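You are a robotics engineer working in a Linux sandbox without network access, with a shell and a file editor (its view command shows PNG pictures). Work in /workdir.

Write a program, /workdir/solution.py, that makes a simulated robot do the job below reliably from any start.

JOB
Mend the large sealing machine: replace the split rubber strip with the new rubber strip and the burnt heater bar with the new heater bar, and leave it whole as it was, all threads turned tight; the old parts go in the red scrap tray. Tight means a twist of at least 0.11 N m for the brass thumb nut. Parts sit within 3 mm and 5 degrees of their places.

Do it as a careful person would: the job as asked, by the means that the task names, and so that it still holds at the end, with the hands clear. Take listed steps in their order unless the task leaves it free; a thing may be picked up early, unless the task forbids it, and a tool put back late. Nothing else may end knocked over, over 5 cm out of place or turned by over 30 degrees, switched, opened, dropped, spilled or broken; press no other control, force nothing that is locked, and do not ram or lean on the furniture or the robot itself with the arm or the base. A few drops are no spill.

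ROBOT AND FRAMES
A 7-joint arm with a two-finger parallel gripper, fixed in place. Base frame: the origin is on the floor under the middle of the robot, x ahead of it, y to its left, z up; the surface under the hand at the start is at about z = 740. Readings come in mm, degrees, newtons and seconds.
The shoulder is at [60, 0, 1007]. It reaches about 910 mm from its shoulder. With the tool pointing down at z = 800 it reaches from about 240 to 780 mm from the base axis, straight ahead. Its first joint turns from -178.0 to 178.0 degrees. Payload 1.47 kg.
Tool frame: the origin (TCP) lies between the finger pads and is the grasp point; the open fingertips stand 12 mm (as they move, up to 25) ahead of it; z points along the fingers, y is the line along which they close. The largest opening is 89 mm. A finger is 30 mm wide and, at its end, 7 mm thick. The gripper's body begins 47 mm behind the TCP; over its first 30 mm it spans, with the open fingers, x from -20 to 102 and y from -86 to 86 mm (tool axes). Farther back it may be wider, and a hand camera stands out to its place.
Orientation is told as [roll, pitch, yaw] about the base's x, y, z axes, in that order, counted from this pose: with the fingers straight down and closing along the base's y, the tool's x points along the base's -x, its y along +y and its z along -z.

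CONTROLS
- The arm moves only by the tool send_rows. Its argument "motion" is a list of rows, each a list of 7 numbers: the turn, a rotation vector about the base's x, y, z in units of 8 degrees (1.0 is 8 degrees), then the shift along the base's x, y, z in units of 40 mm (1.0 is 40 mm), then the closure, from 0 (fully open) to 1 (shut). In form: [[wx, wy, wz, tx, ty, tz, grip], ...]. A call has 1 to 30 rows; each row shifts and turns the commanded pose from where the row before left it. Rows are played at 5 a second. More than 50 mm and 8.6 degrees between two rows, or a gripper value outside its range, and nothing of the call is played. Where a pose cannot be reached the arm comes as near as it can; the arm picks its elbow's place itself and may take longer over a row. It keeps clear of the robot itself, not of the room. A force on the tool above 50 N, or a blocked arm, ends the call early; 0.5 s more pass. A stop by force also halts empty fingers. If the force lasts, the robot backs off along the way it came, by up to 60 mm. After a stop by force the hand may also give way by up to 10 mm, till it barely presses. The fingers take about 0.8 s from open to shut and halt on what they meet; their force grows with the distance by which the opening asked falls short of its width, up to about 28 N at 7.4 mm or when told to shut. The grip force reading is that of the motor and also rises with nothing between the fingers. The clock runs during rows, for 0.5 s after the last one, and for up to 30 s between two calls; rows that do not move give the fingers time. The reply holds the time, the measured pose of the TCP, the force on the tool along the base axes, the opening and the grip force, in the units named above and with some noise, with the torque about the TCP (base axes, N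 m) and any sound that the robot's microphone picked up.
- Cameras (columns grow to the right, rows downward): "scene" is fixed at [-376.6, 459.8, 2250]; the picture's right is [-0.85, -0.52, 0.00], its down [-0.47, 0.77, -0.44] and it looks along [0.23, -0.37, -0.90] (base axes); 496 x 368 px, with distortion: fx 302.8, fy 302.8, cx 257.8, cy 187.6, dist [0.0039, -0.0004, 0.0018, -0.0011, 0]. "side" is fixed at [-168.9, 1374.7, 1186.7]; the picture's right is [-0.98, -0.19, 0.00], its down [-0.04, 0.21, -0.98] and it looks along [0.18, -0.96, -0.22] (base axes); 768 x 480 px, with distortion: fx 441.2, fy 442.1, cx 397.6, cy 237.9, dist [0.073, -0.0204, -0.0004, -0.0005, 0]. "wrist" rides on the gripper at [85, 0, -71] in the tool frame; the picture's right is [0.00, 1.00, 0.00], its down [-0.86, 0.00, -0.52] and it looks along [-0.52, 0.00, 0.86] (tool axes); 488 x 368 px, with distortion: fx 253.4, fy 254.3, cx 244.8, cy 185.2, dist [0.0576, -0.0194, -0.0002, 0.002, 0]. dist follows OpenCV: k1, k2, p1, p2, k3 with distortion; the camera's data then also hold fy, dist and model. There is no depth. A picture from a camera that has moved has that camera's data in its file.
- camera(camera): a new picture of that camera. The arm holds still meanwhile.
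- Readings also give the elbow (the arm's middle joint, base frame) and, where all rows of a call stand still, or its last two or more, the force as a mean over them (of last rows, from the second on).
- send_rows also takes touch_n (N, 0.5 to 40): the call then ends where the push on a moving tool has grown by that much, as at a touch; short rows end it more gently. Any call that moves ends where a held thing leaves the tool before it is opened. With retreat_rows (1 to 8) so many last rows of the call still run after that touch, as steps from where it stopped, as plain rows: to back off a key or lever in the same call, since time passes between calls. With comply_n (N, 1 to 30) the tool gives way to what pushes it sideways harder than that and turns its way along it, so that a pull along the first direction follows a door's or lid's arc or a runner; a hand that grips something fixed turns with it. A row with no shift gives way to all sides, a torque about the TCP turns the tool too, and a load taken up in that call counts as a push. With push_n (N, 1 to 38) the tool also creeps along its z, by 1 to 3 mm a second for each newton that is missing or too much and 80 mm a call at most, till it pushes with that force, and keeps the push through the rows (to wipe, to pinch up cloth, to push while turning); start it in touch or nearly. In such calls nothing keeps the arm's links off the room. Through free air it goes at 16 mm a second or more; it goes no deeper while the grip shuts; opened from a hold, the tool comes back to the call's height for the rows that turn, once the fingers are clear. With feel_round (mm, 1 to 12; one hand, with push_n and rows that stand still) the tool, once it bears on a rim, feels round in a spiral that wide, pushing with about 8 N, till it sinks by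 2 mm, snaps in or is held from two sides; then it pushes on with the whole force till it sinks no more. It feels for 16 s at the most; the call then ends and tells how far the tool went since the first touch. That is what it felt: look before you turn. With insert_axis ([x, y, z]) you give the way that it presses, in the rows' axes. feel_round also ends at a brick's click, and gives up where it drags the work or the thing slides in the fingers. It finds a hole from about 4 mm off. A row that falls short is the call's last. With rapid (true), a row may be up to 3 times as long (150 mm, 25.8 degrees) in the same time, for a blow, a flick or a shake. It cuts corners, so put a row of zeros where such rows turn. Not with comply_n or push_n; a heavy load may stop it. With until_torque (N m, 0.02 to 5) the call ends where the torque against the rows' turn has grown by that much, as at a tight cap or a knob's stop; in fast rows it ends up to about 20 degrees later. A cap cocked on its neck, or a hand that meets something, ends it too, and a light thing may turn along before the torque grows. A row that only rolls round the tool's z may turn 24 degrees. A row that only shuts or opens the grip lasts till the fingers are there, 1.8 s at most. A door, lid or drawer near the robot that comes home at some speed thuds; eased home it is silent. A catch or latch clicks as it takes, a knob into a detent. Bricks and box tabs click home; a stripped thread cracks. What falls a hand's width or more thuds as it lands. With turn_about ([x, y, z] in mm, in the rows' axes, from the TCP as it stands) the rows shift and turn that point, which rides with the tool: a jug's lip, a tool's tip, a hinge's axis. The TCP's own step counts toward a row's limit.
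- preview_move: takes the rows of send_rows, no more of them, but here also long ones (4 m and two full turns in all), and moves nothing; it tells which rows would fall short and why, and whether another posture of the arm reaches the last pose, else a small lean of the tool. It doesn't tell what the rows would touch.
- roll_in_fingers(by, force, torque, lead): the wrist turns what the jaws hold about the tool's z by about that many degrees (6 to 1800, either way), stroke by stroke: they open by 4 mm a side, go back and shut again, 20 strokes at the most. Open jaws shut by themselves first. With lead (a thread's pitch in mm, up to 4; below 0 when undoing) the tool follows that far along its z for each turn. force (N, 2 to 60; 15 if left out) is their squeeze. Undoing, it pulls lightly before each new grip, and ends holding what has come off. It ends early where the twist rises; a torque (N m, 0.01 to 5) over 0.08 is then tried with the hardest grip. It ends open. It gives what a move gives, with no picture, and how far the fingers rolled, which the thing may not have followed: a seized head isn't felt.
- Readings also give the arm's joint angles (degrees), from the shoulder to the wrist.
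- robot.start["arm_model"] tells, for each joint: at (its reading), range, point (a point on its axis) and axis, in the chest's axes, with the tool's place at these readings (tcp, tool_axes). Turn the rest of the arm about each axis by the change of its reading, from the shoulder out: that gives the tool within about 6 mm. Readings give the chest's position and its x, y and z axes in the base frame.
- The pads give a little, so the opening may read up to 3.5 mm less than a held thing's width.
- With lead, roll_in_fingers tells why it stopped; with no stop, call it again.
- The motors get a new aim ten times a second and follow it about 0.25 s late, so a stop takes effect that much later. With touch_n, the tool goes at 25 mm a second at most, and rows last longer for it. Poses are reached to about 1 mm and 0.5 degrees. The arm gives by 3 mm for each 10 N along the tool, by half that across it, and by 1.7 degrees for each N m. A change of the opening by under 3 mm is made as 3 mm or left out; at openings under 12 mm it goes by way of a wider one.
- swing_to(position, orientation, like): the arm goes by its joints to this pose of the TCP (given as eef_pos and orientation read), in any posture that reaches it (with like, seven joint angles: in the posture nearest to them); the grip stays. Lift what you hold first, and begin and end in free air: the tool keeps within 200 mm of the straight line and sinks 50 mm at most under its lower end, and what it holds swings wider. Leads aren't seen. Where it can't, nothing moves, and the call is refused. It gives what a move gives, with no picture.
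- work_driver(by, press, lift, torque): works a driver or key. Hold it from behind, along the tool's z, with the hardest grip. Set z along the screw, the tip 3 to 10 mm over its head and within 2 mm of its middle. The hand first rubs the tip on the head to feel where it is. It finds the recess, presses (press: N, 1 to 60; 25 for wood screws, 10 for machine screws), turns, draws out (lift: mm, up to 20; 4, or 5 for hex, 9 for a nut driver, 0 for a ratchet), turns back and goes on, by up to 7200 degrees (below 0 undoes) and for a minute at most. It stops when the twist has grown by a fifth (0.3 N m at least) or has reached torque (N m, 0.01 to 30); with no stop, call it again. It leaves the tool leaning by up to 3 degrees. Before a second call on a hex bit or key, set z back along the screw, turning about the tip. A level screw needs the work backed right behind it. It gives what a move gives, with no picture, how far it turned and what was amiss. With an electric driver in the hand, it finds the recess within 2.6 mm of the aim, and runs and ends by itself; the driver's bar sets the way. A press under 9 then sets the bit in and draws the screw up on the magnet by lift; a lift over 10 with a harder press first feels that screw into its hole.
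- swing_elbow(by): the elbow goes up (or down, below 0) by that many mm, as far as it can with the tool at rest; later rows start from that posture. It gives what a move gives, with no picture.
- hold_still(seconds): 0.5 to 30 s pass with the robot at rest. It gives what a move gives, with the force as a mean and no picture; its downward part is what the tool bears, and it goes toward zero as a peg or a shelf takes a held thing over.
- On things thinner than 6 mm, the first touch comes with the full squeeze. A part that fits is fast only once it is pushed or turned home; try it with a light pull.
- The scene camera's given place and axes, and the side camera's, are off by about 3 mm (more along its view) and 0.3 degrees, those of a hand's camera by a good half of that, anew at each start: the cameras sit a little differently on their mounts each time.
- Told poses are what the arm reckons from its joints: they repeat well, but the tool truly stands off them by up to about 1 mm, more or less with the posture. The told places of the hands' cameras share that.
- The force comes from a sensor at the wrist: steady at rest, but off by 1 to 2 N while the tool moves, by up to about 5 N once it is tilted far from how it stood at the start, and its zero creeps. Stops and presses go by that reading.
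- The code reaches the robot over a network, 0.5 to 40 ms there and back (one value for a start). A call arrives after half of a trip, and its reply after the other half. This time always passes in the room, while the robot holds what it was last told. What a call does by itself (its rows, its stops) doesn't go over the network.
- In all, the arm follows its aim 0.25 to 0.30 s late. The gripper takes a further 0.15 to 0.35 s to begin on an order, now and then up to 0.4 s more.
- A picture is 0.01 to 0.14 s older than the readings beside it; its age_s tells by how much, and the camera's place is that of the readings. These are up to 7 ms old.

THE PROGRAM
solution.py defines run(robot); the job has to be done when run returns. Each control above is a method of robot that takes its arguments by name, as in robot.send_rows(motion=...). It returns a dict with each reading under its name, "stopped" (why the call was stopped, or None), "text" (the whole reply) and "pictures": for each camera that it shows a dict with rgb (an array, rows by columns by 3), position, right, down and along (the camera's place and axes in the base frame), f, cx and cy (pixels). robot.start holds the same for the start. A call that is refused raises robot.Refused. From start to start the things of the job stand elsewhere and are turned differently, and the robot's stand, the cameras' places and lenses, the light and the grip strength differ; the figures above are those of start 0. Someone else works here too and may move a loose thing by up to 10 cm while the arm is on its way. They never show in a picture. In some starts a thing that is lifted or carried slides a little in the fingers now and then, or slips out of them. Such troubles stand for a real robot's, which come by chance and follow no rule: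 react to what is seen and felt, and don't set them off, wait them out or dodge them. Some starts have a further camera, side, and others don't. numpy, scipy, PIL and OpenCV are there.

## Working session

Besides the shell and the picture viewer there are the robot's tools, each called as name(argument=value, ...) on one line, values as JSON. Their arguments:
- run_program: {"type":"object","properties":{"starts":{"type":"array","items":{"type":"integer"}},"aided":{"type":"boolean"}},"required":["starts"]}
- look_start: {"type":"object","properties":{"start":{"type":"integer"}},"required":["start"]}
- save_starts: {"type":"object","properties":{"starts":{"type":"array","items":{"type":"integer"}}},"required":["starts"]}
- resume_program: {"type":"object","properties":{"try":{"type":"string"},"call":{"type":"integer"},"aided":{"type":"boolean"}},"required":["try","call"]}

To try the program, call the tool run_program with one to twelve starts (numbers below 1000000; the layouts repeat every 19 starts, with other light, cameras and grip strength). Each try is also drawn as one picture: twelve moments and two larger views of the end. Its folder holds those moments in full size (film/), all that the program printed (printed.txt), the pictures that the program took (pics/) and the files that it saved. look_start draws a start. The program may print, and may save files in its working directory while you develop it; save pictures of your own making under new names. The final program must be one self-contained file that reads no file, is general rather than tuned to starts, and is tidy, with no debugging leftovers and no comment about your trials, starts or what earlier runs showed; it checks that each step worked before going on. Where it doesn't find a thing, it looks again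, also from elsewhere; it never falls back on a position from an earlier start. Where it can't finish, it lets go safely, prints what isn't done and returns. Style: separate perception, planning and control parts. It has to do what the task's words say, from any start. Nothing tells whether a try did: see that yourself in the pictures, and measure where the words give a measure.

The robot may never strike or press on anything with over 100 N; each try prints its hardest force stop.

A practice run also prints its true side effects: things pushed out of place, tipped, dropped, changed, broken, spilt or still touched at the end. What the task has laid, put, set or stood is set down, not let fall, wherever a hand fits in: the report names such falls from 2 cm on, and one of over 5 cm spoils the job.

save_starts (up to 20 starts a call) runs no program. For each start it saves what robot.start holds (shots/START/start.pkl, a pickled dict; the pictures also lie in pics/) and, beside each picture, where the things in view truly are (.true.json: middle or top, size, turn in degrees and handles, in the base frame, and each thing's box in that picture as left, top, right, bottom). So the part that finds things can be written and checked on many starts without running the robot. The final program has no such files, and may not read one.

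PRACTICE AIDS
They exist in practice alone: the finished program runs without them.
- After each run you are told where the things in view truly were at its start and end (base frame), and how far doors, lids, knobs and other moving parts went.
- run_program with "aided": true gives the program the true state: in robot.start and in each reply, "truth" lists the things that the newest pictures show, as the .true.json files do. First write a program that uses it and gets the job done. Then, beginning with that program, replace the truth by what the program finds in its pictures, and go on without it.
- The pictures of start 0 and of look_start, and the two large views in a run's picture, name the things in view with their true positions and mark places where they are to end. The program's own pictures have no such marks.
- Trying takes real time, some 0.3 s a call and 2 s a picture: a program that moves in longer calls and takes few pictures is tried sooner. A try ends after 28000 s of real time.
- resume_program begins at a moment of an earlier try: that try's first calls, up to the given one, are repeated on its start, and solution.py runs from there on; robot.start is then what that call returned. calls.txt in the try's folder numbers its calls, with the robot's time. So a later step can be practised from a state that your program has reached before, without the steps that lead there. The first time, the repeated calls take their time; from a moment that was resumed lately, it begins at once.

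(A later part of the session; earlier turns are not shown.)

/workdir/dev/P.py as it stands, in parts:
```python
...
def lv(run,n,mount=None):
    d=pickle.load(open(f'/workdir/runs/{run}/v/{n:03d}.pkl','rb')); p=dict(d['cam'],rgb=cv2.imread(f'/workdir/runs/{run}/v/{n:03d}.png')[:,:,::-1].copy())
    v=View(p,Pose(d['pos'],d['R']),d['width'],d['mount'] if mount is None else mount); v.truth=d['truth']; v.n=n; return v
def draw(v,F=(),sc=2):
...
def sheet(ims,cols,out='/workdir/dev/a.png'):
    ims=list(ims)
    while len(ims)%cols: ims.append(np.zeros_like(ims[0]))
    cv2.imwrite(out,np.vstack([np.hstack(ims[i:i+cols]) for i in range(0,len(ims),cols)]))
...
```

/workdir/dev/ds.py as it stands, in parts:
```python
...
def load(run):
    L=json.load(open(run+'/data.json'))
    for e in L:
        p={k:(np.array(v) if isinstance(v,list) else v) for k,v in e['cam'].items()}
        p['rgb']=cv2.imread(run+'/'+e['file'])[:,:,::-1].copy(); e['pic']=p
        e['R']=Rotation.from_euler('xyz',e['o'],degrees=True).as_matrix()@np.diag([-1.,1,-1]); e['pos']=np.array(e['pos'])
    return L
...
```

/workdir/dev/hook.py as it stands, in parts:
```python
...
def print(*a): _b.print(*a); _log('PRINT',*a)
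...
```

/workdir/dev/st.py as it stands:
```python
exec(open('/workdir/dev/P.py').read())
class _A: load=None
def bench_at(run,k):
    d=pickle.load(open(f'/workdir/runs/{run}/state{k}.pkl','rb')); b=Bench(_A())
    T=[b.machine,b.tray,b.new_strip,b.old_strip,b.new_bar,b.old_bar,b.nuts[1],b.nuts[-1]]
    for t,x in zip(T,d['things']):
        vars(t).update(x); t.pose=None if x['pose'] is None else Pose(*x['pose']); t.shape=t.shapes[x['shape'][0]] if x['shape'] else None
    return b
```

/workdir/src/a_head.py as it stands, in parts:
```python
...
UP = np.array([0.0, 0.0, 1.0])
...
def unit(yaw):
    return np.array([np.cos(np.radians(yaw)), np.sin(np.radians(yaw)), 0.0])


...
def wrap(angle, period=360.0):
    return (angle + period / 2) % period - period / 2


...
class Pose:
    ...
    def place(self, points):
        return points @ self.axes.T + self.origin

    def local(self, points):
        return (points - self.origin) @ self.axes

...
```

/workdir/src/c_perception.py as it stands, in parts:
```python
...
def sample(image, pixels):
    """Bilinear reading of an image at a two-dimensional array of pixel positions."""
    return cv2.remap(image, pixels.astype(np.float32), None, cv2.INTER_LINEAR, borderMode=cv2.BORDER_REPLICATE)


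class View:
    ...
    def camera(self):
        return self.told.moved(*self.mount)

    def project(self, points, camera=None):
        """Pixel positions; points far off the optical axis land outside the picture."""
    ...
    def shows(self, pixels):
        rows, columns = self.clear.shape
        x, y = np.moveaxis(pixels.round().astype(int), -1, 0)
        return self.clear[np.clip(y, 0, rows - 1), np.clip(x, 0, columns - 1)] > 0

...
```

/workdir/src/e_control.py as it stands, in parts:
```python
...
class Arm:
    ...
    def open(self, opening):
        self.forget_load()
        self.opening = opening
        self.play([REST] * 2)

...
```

run_program(starts=[57,59,61,63,67,71], aided=true)

```text
start 57: the program ran to its end; ended at 1624 s after 896 calls; force stops 0; side effects: none; picture: runs/032_start57/film.png
truly, at the start (base frame, mm): large vacuum sealer middle [469.0, 267.0, 758.0], turned -89.0 degrees; new heater bar middle [657.0, 240.0, 746.0], turned -92.0 degrees; brass thumb nut middle [440.0, 388.0, 773.0], turned -89.0 degrees; brass thumb nut middle [443.0, 144.0, 773.0], turned -89.0 degrees; foam ring middle [483.0, 267.0, 768.0], turned -89.0 degrees; foam ring middle [559.0, 268.0, 768.0], turned -89.0 degrees; new rubber strip middle [721.0, 182.0, 747.0], turned -84.0 degrees; split rubber strip middle [601.0, 268.0, 767.0], turned -89.0 degrees; burnt heater bar middle [441.0, 266.0, 767.0], turned -89.0 degrees; scrap top [605.0, -4.0, 744.0], turned -88.0 degrees; large sealer lid middle [573.0, 268.0, 752.0], turned to 180.0 degrees (shut 0.0, open 180.0); red scrap tray middle [605.0, -4.0, 751.0], turned -88.0 degrees
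truly, at the end (base frame, mm): large vacuum sealer middle [469.0, 267.0, 758.0], turned -89.0 degrees; new heater bar middle [525.0, 262.0, 780.0], turned -96.0 degrees; brass thumb nut middle [481.0, 391.0, 773.0], turned -49.0 degrees; brass thumb nut middle [485.0, 144.0, 773.0], turned 63.0 degrees; foam ring middle [483.0, 267.0, 768.0], turned -89.0 degrees; foam ring middle [559.0, 268.0, 768.0], turned -89.0 degrees; new rubber strip middle [601.0, 269.0, 767.0], turned -89.0 degrees; split rubber strip middle [605.0, 20.0, 749.0], turned -178.0 degrees; burnt heater bar middle [606.0, -8.0, 750.0], turned -178.0 degrees; scrap top [605.0, -6.0, 744.0], turned -88.0 degrees; large sealer lid middle [572.0, 268.0, 752.0], turned to 180.0 degrees (shut 0.0, open 180.0); red scrap tray middle [605.0, -6.0, 751.0], turned -88.0 degrees; white card box lid flap middle [513.0, 519.0, 741.0], turned to 0.0 degrees (shut 90.0, open 0.0)
truly, parts that move: large sealer lid turns from 0 (shut) to 180 (open) degrees: 180 at the start, 180 to 180 on the way, 180 at the end; white card box right lid wing turns from 90 (shut) to 0 (open) degrees: 0 at the start, 0 to 0 on the way, 0 at the end; white card box lid flap turns from 90 (shut) to 0 (open) degrees: 0 at the start, 0 to 0 on the way, 0 at the end; white card box lid turns from 90 (shut) to 0 (open) degrees: 0 at the start, 0 to 0 on the way, 0 at the end; white card box left lid wing turns from 90 (shut) to 0 (open) degrees: 0 at the start, 0 to 0 on the way, 0 at the end; white card box right back ear turns from 90 (shut) to 0 (open) degrees: 0 at the start, 0 to 0 on the way, 0 at the end

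start 59: the program ran to its end; ended at 414 s after 225 calls; force stops 0; side effects: none; picture: runs/032_start59/film.png
truly, at the start (base frame, mm): large vacuum sealer middle [333.0, 229.0, 758.0], turned -94.0 degrees; new heater bar middle [593.0, 154.0, 746.0], turned -89.0 degrees; brass thumb nut middle [314.0, 353.0, 773.0], turned -94.0 degrees; brass thumb nut middle [296.0, 110.0, 773.0], turned -94.0 degrees; foam ring middle [347.0, 228.0, 768.0], turned -94.0 degrees; foam ring middle [423.0, 223.0, 768.0], turned -94.0 degrees; new rubber strip middle [534.0, 214.0, 745.0], turned -84.0 degrees; split rubber strip middle [464.0, 220.0, 767.0], turned -94.0 degrees; burnt heater bar middle [305.0, 231.0, 767.0], turned -94.0 degrees; scrap top [443.0, -98.0, 744.0], turned -80.0 degrees; large sealer lid middle [436.0, 222.0, 752.0], turned to 180.0 degrees (shut 0.0, open 180.0); red scrap tray middle [443.0, -98.0, 751.0], turned -80.0 degrees
truly, at the end (base frame, mm): large vacuum sealer middle [333.0, 229.0, 758.0], turned -94.0 degrees; new heater bar middle [593.0, 154.0, 746.0], turned -89.0 degrees; brass thumb nut middle [314.0, 353.0, 773.0], turned -94.0 degrees; brass thumb nut middle [296.0, 110.0, 773.0], turned -94.0 degrees; foam ring middle [347.0, 228.0, 768.0], turned -94.0 degrees; foam ring middle [423.0, 223.0, 768.0], turned -94.0 degrees; new rubber strip middle [526.0, 118.0, 745.0], turned -84.0 degrees; split rubber strip middle [440.0, -73.0, 751.0], turned -170.0 degrees; burnt heater bar middle [305.0, 231.0, 767.0], turned -94.0 degrees; scrap top [443.0, -98.0, 744.0], turned -80.0 degrees; large sealer lid middle [436.0, 222.0, 752.0], turned to 180.0 degrees (shut 0.0, open 180.0); leaflet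 middle [749.0, 158.0, 873.0], turned -87.0 degrees; white card box lid flap middle [413.0, 419.0, 741.0], turned to 0.0 degrees (shut 90.0, open 0.0); red scrap tray middle [443.0, -98.0, 751.0], turned -80.0 degrees; white card box lid middle [413.0, 500.0, 741.0], turned to 0.0 degrees (shut 90.0, open 0.0); white card box left lid wing middle [504.0, 498.0, 741.0], turned to 0.0 degrees (shut 90.0, open 0.0)
truly, parts that move: large sealer lid turns from 0 (shut) to 180 (open) degrees: 180 at the start, 180 to 180 on the way, 180 at the end; white card box right lid wing turns from 90 (shut) to 0 (open) degrees: 0 at the start, 0 to 0 on the way, 0 at the end; white card box right back ear turns from 90 (shut) to 0 (open) degrees: 0 at the start, 0 to 0 on the way, 0 at the end; white card box lid flap turns from 90 (shut) to 0 (open) degrees: 0 at the start, 0 to 0 on the way, 0 at the end; white card box lid turns from 90 (shut) to 0 (open) degrees: 0 at the start, 0 to 0 on the way, 0 at the end; white card box right side turns from 90 (shut) to 0 (open) degrees: 0 at the start, 0 to 0 on the way, 0 at the end; white card box back wall turns from 90 (shut) to 0 (open) degrees: -0 at the start, -0 to -0 on the way, -0 at the end; white card box left lid wing turns from 90 (shut) to 0 (open) degrees: 0 at the start, 0 to 0 on the way, 0 at the end

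start 61: the program ran to its end; ended at 1974 s after 1090 calls; force stops 0; side effects: none; picture: runs/032_start61/film.png
truly, at the start (base frame, mm): large vacuum sealer middle [433.0, 287.0, 758.0], turned -93.0 degrees; new heater bar middle [650.0, 238.0, 746.0], turned -84.0 degrees; brass thumb nut middle [410.0, 410.0, 773.0], turned -93.0 degrees; brass thumb nut middle [399.0, 167.0, 773.0], turned -93.0 degrees; foam ring middle [447.0, 286.0, 768.0], turned -93.0 degrees; foam ring middle [522.0, 283.0, 768.0], turned -93.0 degrees; new rubber strip middle [696.0, 205.0, 747.0], turned -88.0 degrees; split rubber strip middle [564.0, 281.0, 767.0], turned -93.0 degrees; burnt heater bar middle [405.0, 288.0, 767.0], turned -93.0 degrees; scrap top [536.0, -91.0, 744.0], turned -80.0 degrees; white card box lid flap middle [513.0, 469.0, 741.0], turned to 0.0 degrees (shut 90.0, open 0.0); white card box right lid wing middle [422.0, 548.0, 741.0], turned to 0.0 degrees (shut 90.0, open 0.0); large sealer lid middle [536.0, 282.0, 752.0], turned to 180.0 degrees (shut 0.0, open 180.0); white card box lid middle [513.0, 550.0, 741.0], turned to 0.0 degrees (shut 90.0, open 0.0); white card box right back ear middle [413.0, 637.0, 741.0], turned to 0.0 degrees (shut 90.0, open 0.0); white card box left lid wing middle [604.0, 548.0, 741.0], turned to 0.0 degrees (shut 90.0, open 0.0)
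truly, at the end (base frame, mm): large vacuum sealer middle [432.0, 287.0, 758.0], turned -93.0 degrees; new heater bar middle [412.0, 291.0, 777.0], turned -96.0 degrees; brass thumb nut middle [453.0, 411.0, 773.0], turned 157.0 degrees; brass thumb nut middle [422.0, 165.0, 775.0], turned 112.0 degrees; foam ring middle [446.0, 286.0, 768.0], turned -93.0 degrees; foam ring middle [522.0, 283.0, 769.0], turned -93.0 degrees; new rubber strip middle [564.0, 280.0, 767.0], turned 87.0 degrees; split rubber strip middle [532.0, -65.0, 751.0], turned -170.0 degrees; burnt heater bar middle [537.0, -92.0, 750.0], turned -171.0 degrees; scrap top [537.0, -91.0, 744.0], turned -80.0 degrees; large sealer lid middle [535.0, 282.0, 752.0], turned to 180.0 degrees (shut 0.0, open 180.0); white card box lid flap middle [513.0, 469.0, 741.0], turned to 0.0 degrees (shut 90.0, open 0.0); white card box right lid wing middle [422.0, 548.0, 741.0], turned to 0.0 degrees (shut 90.0, open 0.0); white card box lid middle [513.0, 550.0, 741.0], turned to 0.0 degrees (shut 90.0, open 0.0); white card box left lid wing middle [604.0, 548.0, 741.0], turned to 0.0 degrees (shut 90.0, open 0.0)
truly, parts that move: white card box lid flap turns from 90 (shut) to 0 (open) degrees: 0 at the start, 0 to 0 on the way, 0 at the end; white card box right lid wing turns from 90 (shut) to 0 (open) degrees: 0 at the start, 0 to 0 on the way, 0 at the end; large sealer lid turns from 0 (shut) to 180 (open) degrees: 180 at the start, 180 to 180 on the way, 180 at the end; white card box lid turns from 90 (shut) to 0 (open) degrees: 0 at the start, 0 to 0 on the way, 0 at the end; white card box right back ear turns from 90 (shut) to 0 (open) degrees: 0 at the start, 0 to 0 on the way, 0 at the end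; white card box left lid wing turns from 90 (shut) to 0 (open) degrees: 0 at the start, 0 to 0 on the way, 0 at the end; white card box left back ear turns from 90 (shut) to 0 (open) degrees: 0 at the start, 0 to 0 on the way, 0 at the end

start 63: the program ran to its end; ended at 1800 s after 927 calls; force stops 0; side effects: none; picture: runs/032_start63/film.png
truly, at the start (base frame, mm): large vacuum sealer middle [423.0, 254.0, 758.0], turned -98.0 degrees; new heater bar middle [606.0, 170.0, 746.0], turned -89.0 degrees; brass thumb nut middle [412.0, 379.0, 773.0], turned -98.0 degrees; brass thumb nut middle [378.0, 137.0, 773.0], turned -98.0 degrees; foam ring middle [437.0, 252.0, 768.0], turned -98.0 degrees; foam ring middle [512.0, 241.0, 768.0], turned -98.0 degrees; new rubber strip middle [666.0, 177.0, 747.0], turned -94.0 degrees; split rubber strip middle [554.0, 235.0, 767.0], turned -98.0 degrees; burnt heater bar middle [395.0, 258.0, 767.0], turned -98.0 degrees; scrap top [514.0, -85.0, 744.0], turned -100.0 degrees; large sealer lid middle [525.0, 239.0, 752.0], turned to 180.0 degrees (shut 0.0, open 180.0); white card box lid flap middle [463.0, 469.0, 741.0], turned to 0.0 degrees (shut 90.0, open 0.0); white card box right lid wing middle [372.0, 548.0, 741.0], turned to 0.0 degrees (shut 90.0, open 0.0); white card box lid middle [463.0, 550.0, 741.0], turned to 0.0 degrees (shut 90.0, open 0.0); white card box left lid wing middle [554.0, 548.0, 741.0], turned to 0.0 degrees (shut 90.0, open 0.0); white card box right back ear middle [363.0, 637.0, 741.0], turned to 0.0 degrees (shut 90.0, open 0.0)
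truly, at the end (base frame, mm): large vacuum sealer middle [423.0, 254.0, 758.0], turned -98.0 degrees; new heater bar middle [563.0, 90.0, 752.0], turned -99.0 degrees; brass thumb nut middle [454.0, 375.0, 773.0], turned 124.0 degrees; brass thumb nut middle [383.0, 155.0, 773.0], turned -39.0 degrees; foam ring middle [437.0, 252.0, 768.0], turned -98.0 degrees; foam ring middle [512.0, 241.0, 768.0], turned -98.0 degrees; new rubber strip middle [610.0, 324.0, 745.0], turned -95.0 degrees; split rubber strip middle [521.0, -63.0, 749.0], turned -13.0 degrees; burnt heater bar middle [514.0, -90.0, 750.0], turned 168.0 degrees; scrap top [514.0, -89.0, 744.0], turned -102.0 degrees; red scrap tray middle [514.0, -89.0, 751.0], turned -102.0 degrees; large sealer lid middle [525.0, 239.0, 752.0], turned to 180.0 degrees (shut 0.0, open 180.0); leaflet middle [832.0, 178.0, 873.0], turned -102.0 degrees
truly, parts that move: large sealer lid turns from 0 (shut) to 180 (open) degrees: 180 at the start, 180 to 180 on the way, 180 at the end; white card box lid flap turns from 90 (shut) to 0 (open) degrees: 0 at the start, 0 to 0 on the way, 0 at the end; white card box right lid wing turns from 90 (shut) to 0 (open) degrees: 0 at the start, 0 to 0 on the way, 0 at the end; white card box lid turns from 90 (shut) to 0 (open) degrees: 0 at the start, 0 to 0 on the way, 0 at the end; white card box left lid wing turns from 90 (shut) to 0 (open) degrees: 0 at the start, 0 to 0 on the way, 0 at the end; white card box right back ear turns from 90 (shut) to 0 (open) degrees: 0 at the start, 0 to 0 on the way, 0 at the end; white card box back wall turns from 90 (shut) to 0 (open) degrees: -0 at the start, -0 to -0 on the way, -0 at the end; speaker volume knob turns from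 0 (shut) to 270 (open) degrees: 0 at the start, 0 to 0 on the way, 0 at the end

start 67: the program ran to its end; ended at 1208 s after 679 calls; force stops 0; side effects: none; picture: runs/032_start67/film.png
truly, at the start (base frame, mm): large vacuum sealer middle [431.0, 241.0, 758.0], turned -94.0 degrees; new heater bar middle [608.0, 210.0, 746.0], turned -93.0 degrees; brass thumb nut middle [412.0, 365.0, 773.0], turned -94.0 degrees; brass thumb nut middle [394.0, 122.0, 773.0], turned -94.0 degrees; foam ring middle [445.0, 240.0, 768.0], turned -94.0 degrees; foam ring middle [521.0, 234.0, 768.0], turned -94.0 degrees; new rubber strip middle [648.0, 215.0, 747.0], turned -90.0 degrees; split rubber strip middle [563.0, 231.0, 767.0], turned -94.0 degrees; burnt heater bar middle [403.0, 243.0, 767.0], turned -94.0 degrees; scrap top [481.0, -88.0, 744.0], turned -74.0 degrees; large sealer lid middle [534.0, 233.0, 752.0], turned to 180.0 degrees (shut 0.0, open 180.0); red scrap tray middle [481.0, -88.0, 751.0], turned -74.0 degrees; leaflet middle [797.0, 143.0, 873.0], turned -98.0 degrees
truly, at the end (base frame, mm): large vacuum sealer middle [430.0, 241.0, 758.0], turned -94.0 degrees; new heater bar middle [608.0, 204.0, 746.0], turned -93.0 degrees; brass thumb nut middle [454.0, 364.0, 773.0], turned 171.0 degrees; brass thumb nut middle [436.0, 117.0, 773.0], turned 10.0 degrees; foam ring middle [444.0, 240.0, 768.0], turned -94.0 degrees; foam ring middle [520.0, 235.0, 768.0], turned -94.0 degrees; new rubber strip middle [592.0, 227.0, 747.0], turned -93.0 degrees; split rubber strip middle [473.0, -63.0, 751.0], turned -164.0 degrees; burnt heater bar middle [481.0, -88.0, 750.0], turned -165.0 degrees; scrap top [482.0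, -87.0, 744.0], turned -74.0 degrees; large sealer lid middle [534.0, 234.0, 752.0], turned to 180.0 degrees (shut 0.0, open 180.0); white card box lid flap middle [463.0, 469.0, 741.0], turned to 0.0 degrees (shut 90.0, open 0.0); red scrap tray middle [482.0, -87.0, 751.0], turned -74.0 degrees; leaflet middle [797.0, 143.0, 873.0], turned -98.0 degrees; white card box right lid wing middle [372.0, 548.0, 741.0], turned to 0.0 degrees (shut 90.0, open 0.0); white card box lid middle [463.0, 550.0, 741.0], turned to 0.0 degrees (shut 90.0, open 0.0)
truly, parts that move: large sealer lid turns from 0 (shut) to 180 (open) degrees: 180 at the start, 180 to 180 on the way, 180 at the end; white card box right lid wing turns from 90 (shut) to 0 (open) degrees: 0 at the start, 0 to 0 on the way, 0 at the end; white card box right back ear turns from 90 (shut) to 0 (open) degrees: 0 at the start, 0 to 0 on the way, 0 at the end; white card box lid flap turns from 90 (shut) to 0 (open) degrees: 0 at the start, 0 to 0 on the way, 0 at the end; white card box lid turns from 90 (shut) to 0 (open) degrees: 0 at the start, 0 to 0 on the way, 0 at the end; white card box left lid wing turns from 90 (shut) to 0 (open) degrees: 0 at the start, 0 to 0 on the way, 0 at the end; white card box back wall turns from 90 (shut) to 0 (open) degrees: -0 at the start, -0 to -0 on the way, -0 at the end; white card box left back ear turns from 90 (shut) to 0 (open) degrees: 0 at the start, 0 to 0 on the way, 0 at the end

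start 71: the program ran to its end; ended at 1536 s after 880 calls; force stops 0; side effects: none; picture: runs/032_start71/film.png
truly, at the start (base frame, mm): large vacuum sealer middle [309.0, 337.0, 758.0], turned -53.0 degrees; new heater bar middle [445.0, 481.0, 746.0], turned -46.0 degrees; brass thumb nut middle [213.0, 418.0, 773.0], turned -53.0 degrees; brass thumb nut middle [359.0, 223.0, 773.0], turned -53.0 degrees; foam ring middle [320.0, 346.0, 768.0], turned -53.0 degrees; foam ring middle [381.0, 391.0, 768.0], turned -53.0 degrees; new rubber strip middle [452.0, 553.0, 745.0], turned 145.0 degrees; split rubber strip middle [414.0, 417.0, 767.0], turned -53.0 degrees; burnt heater bar middle [286.0, 321.0, 767.0], turned -53.0 degrees; scrap top [607.0, 182.0, 744.0], turned -35.0 degrees; large sealer lid middle [391.0, 399.0, 752.0], turned to 180.0 degrees (shut 0.0, open 180.0); red scrap tray middle [607.0, 182.0, 751.0], turned -35.0 degrees; leaflet middle [739.0, 509.0, 873.0], turned -55.0 degrees; white card box lid flap middle [208.0, 518.0, 741.0], turned to 0.0 degrees (shut 90.0, open 0.0)
truly, at the end (base frame, mm): large vacuum sealer middle [308.0, 337.0, 758.0], turned -53.0 degrees; new heater bar middle [287.0, 339.0, 770.0], turned -52.0 degrees; brass thumb nut middle [245.0, 445.0, 773.0], turned 80.0 degrees; brass thumb nut middle [411.0, 248.0, 775.0], turned 113.0 degrees; foam ring middle [319.0, 346.0, 768.0], turned -53.0 degrees; foam ring middle [380.0, 391.0, 768.0], turned -53.0 degrees; new rubber strip middle [414.0, 416.0, 767.0], turned 127.0 degrees; split rubber strip middle [587.0, 198.0, 751.0], turned -125.0 degrees; burnt heater bar middle [608.0, 183.0, 751.0], turned -125.0 degrees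; scrap top [607.0, 182.0, 744.0], turned -35.0 degrees; large sealer lid middle [391.0, 399.0, 752.0], turned to 180.0 degrees (shut 0.0, open 180.0); white card box lid flap middle [208.0, 518.0, 741.0], turned to 0.0 degrees (shut 90.0, open 0.0); white card box right lid wing middle [88.0, 509.0, 741.0], turned to 0.0 degrees (shut 90.0, open 0.0); white card box lid middle [150.0, 575.0, 741.0], turned to 0.0 degrees (shut 90.0, open 0.0); white card box left lid wing middle [217.0, 638.0, 741.0], turned to 0.0 degrees (shut 90.0, open 0.0); green carton middle [278.0, 688.0, 748.0], turned -40.0 degrees
truly, parts that move: large sealer lid turns from 0 (shut) to 180 (open) degrees: 180 at the start, 180 to 180 on the way, 180 at the end; white card box lid flap turns from 90 (shut) to 0 (open) degrees: 0 at the start, 0 to 0 on the way, 0 at the end; white card box right lid wing turns from 90 (shut) to 0 (open) degrees: 0 at the start, 0 to 0 on the way, 0 at the end; white card box lid turns from 90 (shut) to 0 (open) degrees: 0 at the start, 0 to 0 on the way, 0 at the end; white card box left lid wing turns from 90 (shut) to 0 (open) degrees: 0 at the start, 0 to 0 on the way, 0 at the end; white card box right back ear turns from 90 (shut) to 0 (open) degrees: 0 at the start, 0 to 0 on the way, 0 at the end; white card box left back ear turns from 90 (shut) to 0 (open) degrees: 0 at the start, 0 to 0 on the way, 0 at the end
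```

```bash
cd /workdir; grep -h "TROUBLE" runs/032*/log.txt; cat > dev/cases.py <<'EOF'
exec(open('/workdir/dev/st.py').read())
def cases(pat='03[2-9]_*'):
    out=[]
    for f in sorted(glob.glob(f'/workdir/runs/{pat}/case*.pkl')):
        c=pickle.load(open(f,'rb')); c['run']=f.split('/')[-2]; c['k']=int(f[-7:-4]); out.append(c)
    return out
def setup(c):
    b=bench_at(c['run'],c['k']); th=[t for t in (b.new_strip,b.old_strip,b.new_bar,b.old_bar) if t.name==c['name']][0]
    return b,th,[lv(c['run'],n) for n in c['views']]
EOF
python - <<'EOF'
exec(open('dev/cases.py').read())
for i,c in enumerate(cases()):
    b=bench_at(c['run'],c['k']); t=c['truth']; M=b.machine.pose; u,v,w=M.local(np.array(t['centre']))
    d=pickle.load(open(f"runs/{c['run']}/state{c['k']}.pkl",'rb')); nuts=' '.join(f"({M.local(np.array(n['centre']))[0]:.0f},{M.local(np.array(n['centre']))[1]:.0f},t{n['tilt']})" for n in d['truth'].get('brass thumb nut',[])) if 'bar' in c['name'] else ''
    print(i,c['run'][-2:],c['name'][:3]+c['name'][-3:],f"u{u:.0f} v{v:.0f} w{w:.0f} y{wrap(t['yaw']-M.yaw,180):.0f} t{t['tilt']} dz{np.ptp(t['foot_top_z']):.0f}",nuts)
EOF
```

```text
TROUBLE the fingers did not close on the new strip as they should
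TROUBLE the new heater bar slipped from the fingers
TROUBLE the fingers met something beside the new strip
TROUBLE the new strip was hemmed in
TROUBLE the new strip was not found
TROUBLE the new heater bar slipped from the fingers
TROUBLE the fingers met something beside the new strip
TROUBLE the fingers met something beside the new strip
TROUBLE the new heater bar was hemmed in
0 57 splrip u161 v166 w39 y1 t10 dz48 
1 57 splrip u84 v162 w33 y-36 t98 dz32 
2 57 splrip u91 v193 w5 y-3 t90 dz11 
3 57 splrip u125 v150 w37 y-37 t95 dz37 
4 57 newrip u68 v253 w5 y3 t90 dz11 
5 57 newrip u65 v308 w5 y6 t90 dz11 
6 57 newrip u79 v232 w5 y0 t90 dz11 
7 57 burbar u114 v77 w40 y6 t1 dz15 (-124,41,t0) (123,42,t0)
8 57 burbar u160 v80 w37 y2 t19 dz43 (-124,41,t0) (123,42,t0)
9 57 burbar u196 v115 w23 y-59 t101 dz47 (-124,41,t0) (123,42,t0)
10 57 burbar u138 v77 w38 y-7 t123 dz40 (-124,41,t0) (123,42,t0)
11 57 burbar u44 v10 w36 y2 t177 dz26 (-124,41,t0) (123,42,t0)
12 57 newbar u13 v136 w40 y-7 t1 dz13 (-124,41,t0) (123,42,t0)
13 59 splrip u186 v196 w19 y-10 t172 dz40 
14 59 splrip u71 v140 w37 y-8 t143 dz30 
15 59 splrip u284 v151 w29 y3 t180 dz14 
16 59 splrip u90 v178 w31 y7 t0 dz14 
17 61 splrip u234 v180 w19 y-11 t144 dz42 
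18 61 splrip u244 v143 w33 y2 t176 dz29 
19 61 splrip u45 v160 w35 y-6 t177 dz24 
20 61 splrip u247 v155 w33 y-1 t176 dz29 
21 61 newrip u60 v250 w19 y7 t0 dz14 
22 61 newrip u47 v290 w4 y4 t90 dz11 
23 61 newrip u52 v298 w4 y-1 t90 dz11 
24 61 newrip u23 v199 w4 y6 t90 dz11 
25 61 newrip u53 v222 w4 y9 t90 dz11 
26 61 burbar u258 v82 w28 y-27 t179 dz15 (-125,42,t0) (123,41,t0)
27 61 burbar u165 v66 w31 y-41 t145 dz78 (-125,42,t0) (123,41,t0)
28 61 burbar u240 v105 w33 y2 t176 dz31 (-125,42,t0) (123,41,t0)
29 61 burbar u63 v13 w36 y-2 t177 dz28 (-125,42,t0) (123,41,t0)
30 61 burbar u197 v8 w28 y17 t167 dz71 (-125,42,t0) (122,23,t90)
31 61 newbar u26 v147 w41 y11 t2 dz14 (-125,42,t0) (122,23,t90)
32 61 newbar u3 v29 w40 y8 t0 dz13 (-125,42,t0) (122,23,t90)
33 61 newbar u6 v114 w42 y11 t0 dz13 (-125,42,t0) (122,23,t90)
34 61 newbar u36 v198 w5 y4 t0 dz13 (-125,42,t0) (122,23,t90)
35 61 newbar u20 v112 w42 y10 t0 dz13 (-125,42,t0) (122,23,t90)
36 61 newbar u-3 v7 w37 y-3 t3 dz25 (-125,42,t0) (122,23,t90)
37 63 splrip u192 v172 w26 y53 t76 dz53 
38 63 splrip u138 v163 w40 y5 t5 dz33 
39 63 splrip u308 v166 w10 y77 t155 dz17 
40 63 splrip u186 v148 w36 y-2 t90 dz32 
41 63 newrip u6 v152 w29 y4 t90 dz11 
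42 63 newrip u15 v242 w5 y8 t90 dz11 
43 63 newrip u37 v247 w5 y5 t90 dz11 
44 63 newrip u11 v181 w66 y2 t66 dz17 
45 63 burbar u158 v84 w38 y-2 t90 dz37 (-124,41,t0) (123,41,t0)
46 63 burbar u319 v154 w28 y49 t90 dz14 (-124,41,t0) (123,41,t0)
47 63 burbar u177 v78 w37 y-2 t69 dz36 (-124,41,t0) (123,41,t0)
48 63 burbar u242 v122 w31 y-4 t174 dz39 (-124,41,t0) (123,41,t0)
49 63 burbar u94 v50 w40 y37 t180 dz13 (-124,41,t0) (104,2,t100)
50 63 newbar u21 v93 w40 y2 t0 dz14 (-124,41,t0) (104,2,t100)
51 63 newbar u55 v190 w6 y0 t180 dz13 (-124,41,t0) (104,2,t100)
52 67 splrip u219 v134 w33 y-1 t7 dz38 
53 67 splrip u152 v127 w39 y-4 t91 dz78 
54 67 splrip u52 v159 w35 y-56 t96 dz42 
55 67 splrip u181 v109 w32 y-32 t16 dz65 
56 67 newrip u2 v190 w7 y1 t0 dz14 
57 67 burbar u210 v66 w34 y-8 t8 dz31 (-124,42,t0) (124,43,t0)
58 67 burbar u250 v56 w32 y1 t88 dz38 (-124,42,t0) (124,43,t0)
59 67 burbar u73 v12 w36 y-2 t177 dz28 (-124,42,t0) (124,43,t0)
60 67 burbar u212 v59 w35 y-5 t174 dz36 (-124,42,t0) (124,43,t0)
61 67 burbar u252 v97 w31 y3 t175 dz38 (-124,42,t0) (124,43,t0)
62 71 splrip u159 v137 w40 y2 t154 dz39 
63 71 splrip u204 v177 w7 y-55 t155 dz17 
64 71 splrip u75 v167 w31 y10 t180 dz14 
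65 71 splrip u102 v167 w38 y-1 t176 dz28 
66 71 newrip u-7 v205 w7 y7 t0 dz14 
67 71 burbar u199 v123 w36 y4 t90 dz42 (-123,42,t0) (124,42,t0)
68 71 burbar u185 v103 w38 y6 t89 dz40 (-123,42,t0) (124,42,t0)
69 71 burbar u139 v75 w34 y4 t12 dz69 (-123,42,t0) (124,42,t0)
70 71 burbar u85 v70 w40 y5 t90 dz16 (-123,42,t0) (124,58,t83)
71 71 burbar u63 v34 w41 y-1 t90 dz14 (-123,42,t0) (124,58,t90)
72 71 newbar u-9 v3 w32 y3 t152 dz21 (-123,42,t0) (126,58,t90)
73 71 newbar u-8 v43 w38 y-2 t178 dz21 (-123,42,t0) (129,52,t58)
74 71 newbar u-23 v112 w40 y5 t180 dz13 (-123,42,t0) (134,57,t90)
75 71 newbar u-13 v12 w30 y1 t180 dz13 (-123,42,t0) (134,57,t90)
```

```bash
cd /workdir; python - <<'EOF'
exec(open('dev/cases.py').read())
C=cases(); ims=[]
for i in (1,13,28,45,51,73):
    b,th,vs=setup(C[i]); ims+=[cv2.resize(draw(vs[j],sc=1),None,fx=.9,fy=.9,interpolation=cv2.INTER_AREA)[:270] for j in (0,2,4)]
sheet(ims,3)
EOF
```

```text
(no output)
```

View /workdir/dev/a.png

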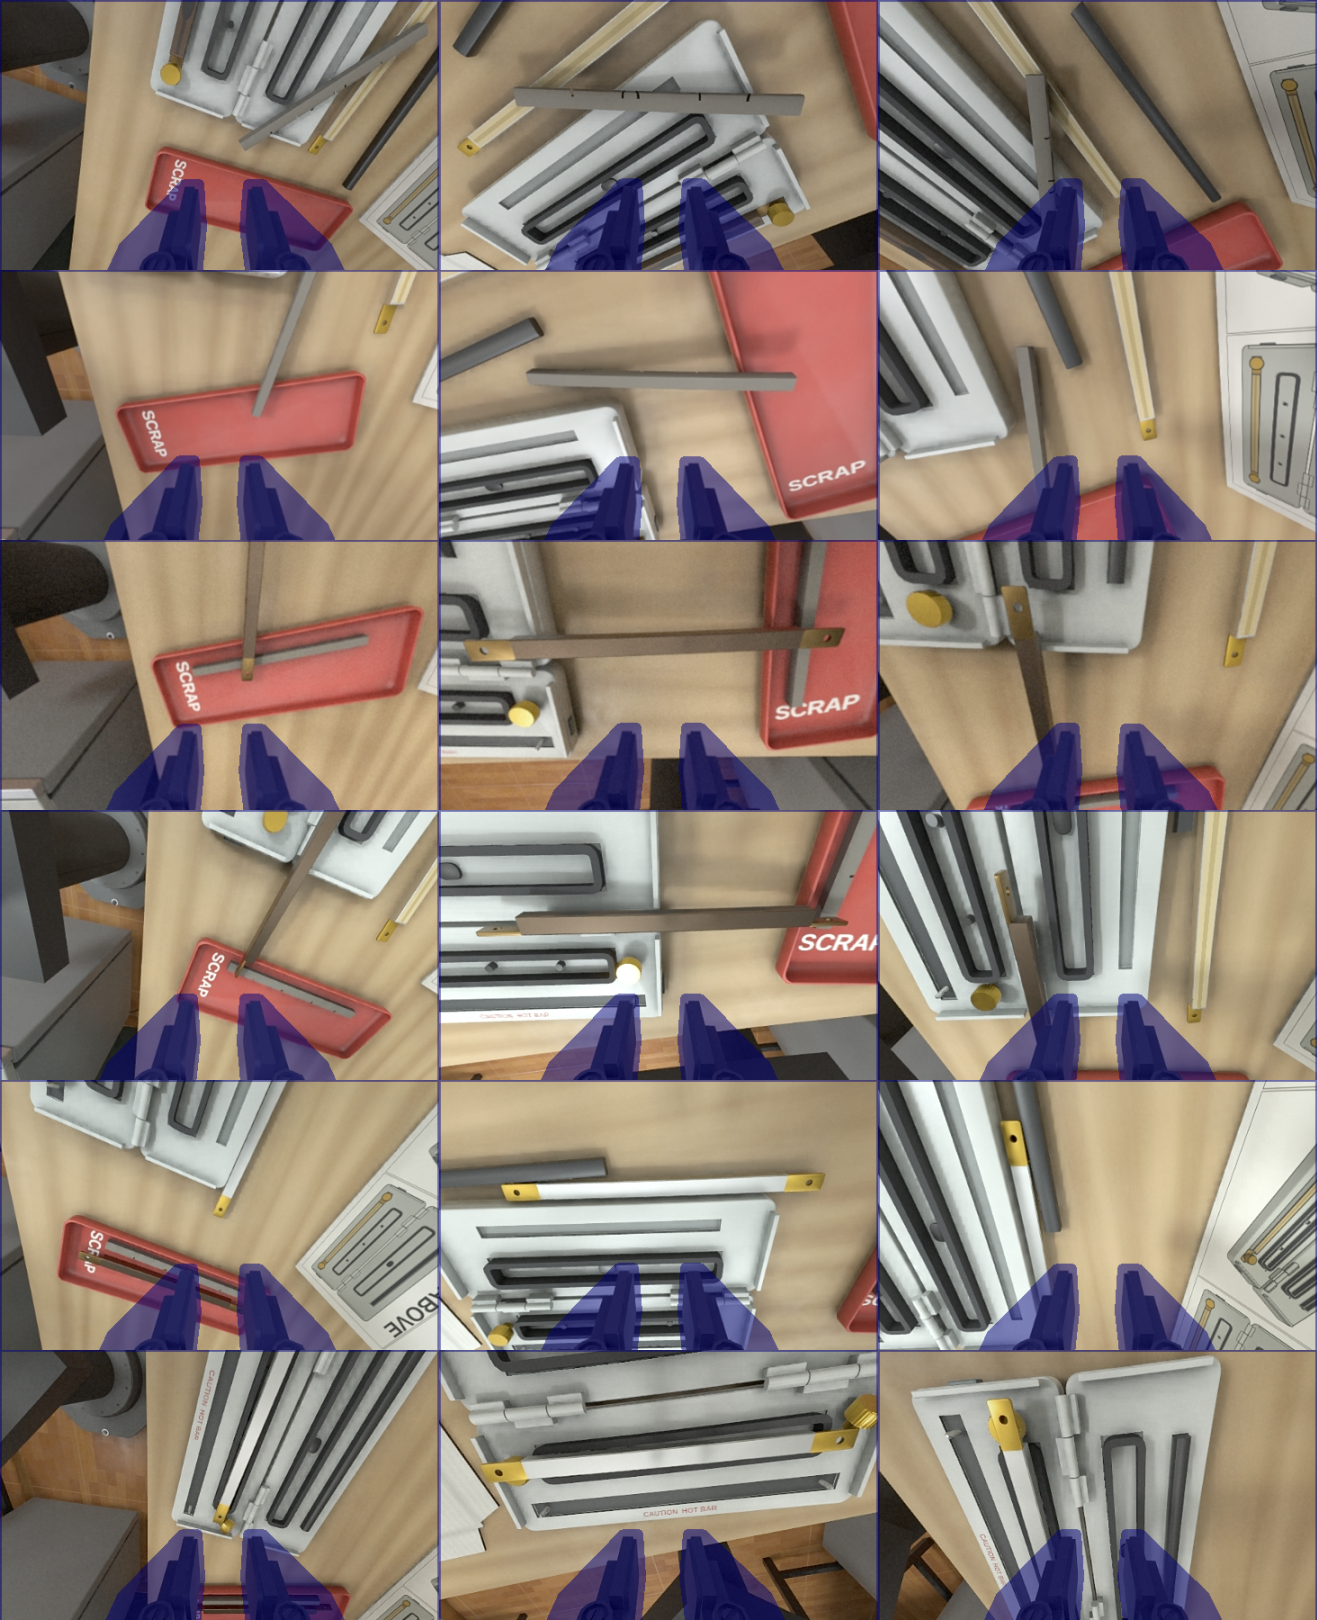

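```bash
cd /workdir; cat >> dev/cases.py <<'EOF'
def true_axis(c,th,vs):
    t=c['truth']; L=th.shapes[0].size[0]; r=np.radians(t['tilt']); h=abs(np.cos(r))*th.shapes[0].size[2]+abs(np.sin(r))*th.shapes[0].size[1] if t['tilt']>20 else th.shapes[0].size[2]
    p=np.arcsin(np.clip((np.ptp(t['foot_top_z'])-h)/L,0,1)); best=None
    for s in (1,-1):
        d=unit(t['yaw'])*np.cos(p)+UP*s*np.sin(p); P=np.array(t['centre'])+np.linspace(-98,98,50)[:,None]*d; e=0
        for v in vs[2:]:
            q=v.project(P); ok=v.shows(q)
            if ok.sum()>5: x=sample(v.rgb,q[None])[0][ok]; x=np.log(x+5); e+=np.abs(x-np.median(x,0)).mean()
        if best is None or e<best[0]: best=(e,d)
    return np.array(t['centre']),best[1]
EOF
python - <<'EOF'
exec(open('dev/cases.py').read())
from collections import defaultdict
S=defaultdict(list); W=[]
for i,c in enumerate(cases()):
    b,th,vs=setup(c); ctr,d=true_axis(c,th,vs)
    for v in vs[2:4]:
        T=np.dstack([v.tones[k] for k in('light','red','yellow')]); P=ctr+np.linspace(-95,95,40)[:,None]*d
        side=np.cross(d,ctr-v.camera.origin); side/=np.linalg.norm(side)
        for o in(-3,3):
            q=v.project(P+o*side); ok=v.shows(q)
            if ok.sum()>10: S[c['name']+(' up' if c['name']=='new heater bar' and c['truth']['tilt']<45 else '')].append(np.median(sample(T,q[None])[0][ok],0))
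        if 'bar' in c['name']:
            for e in(1,-1):
                q=v.project(ctr+np.array([e*u*d+o*side for u in range(110,131,2) for o in range(-8,9,2)])); x=sample(T,q[None])[0][v.shows(q)]
                if len(x)>50: S[c['name']+' tab'].append(np.median(x[np.argsort(-x[:,2])[:15]],0))
        M=b.machine.pose
        for nm,(vv,w) in dict(deck=(174,24),ring=(130,34),groove=(160,20)).items():
            q=v.project(M.place(np.array([[u,vv,w] for u in range(-90,91,6)]))); ok=v.shows(q)
            if ok.sum()>10 and (nm!='groove' or 'split' in c['name']): S[nm].append(np.median(sample(T,q[None])[0][ok],0))
for k,x in S.items():
    x=np.array(x); print(f'{k:24s}',len(x),*[np.percentile(x[:,j],[3,25,50,75,97]) for j in range(3)])
EOF
```

```text
split strip              96 [-0.56 -0.36 -0.29 -0.19 -0.13] [-0.15 -0.14 -0.13 -0.12 -0.09] [-0.25 -0.24 -0.22 -0.19 -0.15]
deck                     85 [-0.22  0.33  0.4   0.47  0.57] [-0.21 -0.2  -0.19 -0.19 -0.16] [-0.32 -0.31 -0.29 -0.28 -0.25]
ring                     84 [-1.09 -0.95 -0.9  -0.84 -0.56] [-0.2  -0.19 -0.19 -0.18 -0.15] [-0.36 -0.34 -0.31 -0.3  -0.27]
groove                   32 [-0.52 -0.21 -0.08  0.02  0.08] [-0.23 -0.22 -0.21 -0.2  -0.13] [-0.32 -0.3  -0.28 -0.26 -0.19]
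new strip                56 [-1.19 -0.98 -0.85 -0.61 -0.28] [-0.2  -0.19 -0.18 -0.17 -0.11] [-0.34 -0.33 -0.31 -0.29 -0.19]
burnt heater bar         100 [-1.29 -0.88 -0.7  -0.52 -0.34] [-0.08  0.01  0.02  0.03  0.08] [-0.25 -0.11 -0.09 -0.07  0.03]
burnt heater bar tab     100 [-1.46 -1.07 -0.73 -0.45 -0.15] [0.02 0.07 0.09 0.18 0.78] [-0.01  0.26  0.3   0.35  0.66]
new heater bar up        32 [-0.02  0.04  0.14  0.22  0.33] [-0.1  -0.09 -0.06 -0.05 -0.04] [-0.11 -0.09 -0.    0.06  0.08]
new heater bar tab       52 [-0.85 -0.56 -0.41 -0.27 -0.04] [0.04 0.06 0.07 0.08 0.09] [0.72 0.75 0.77 0.8  0.84]
new heater bar           20 [-0.05  0.32  0.42  0.52  0.7 ] [-0.19 -0.18 -0.18 -0.18 -0.17] [-0.32 -0.32 -0.3  -0.29 -0.26]
```

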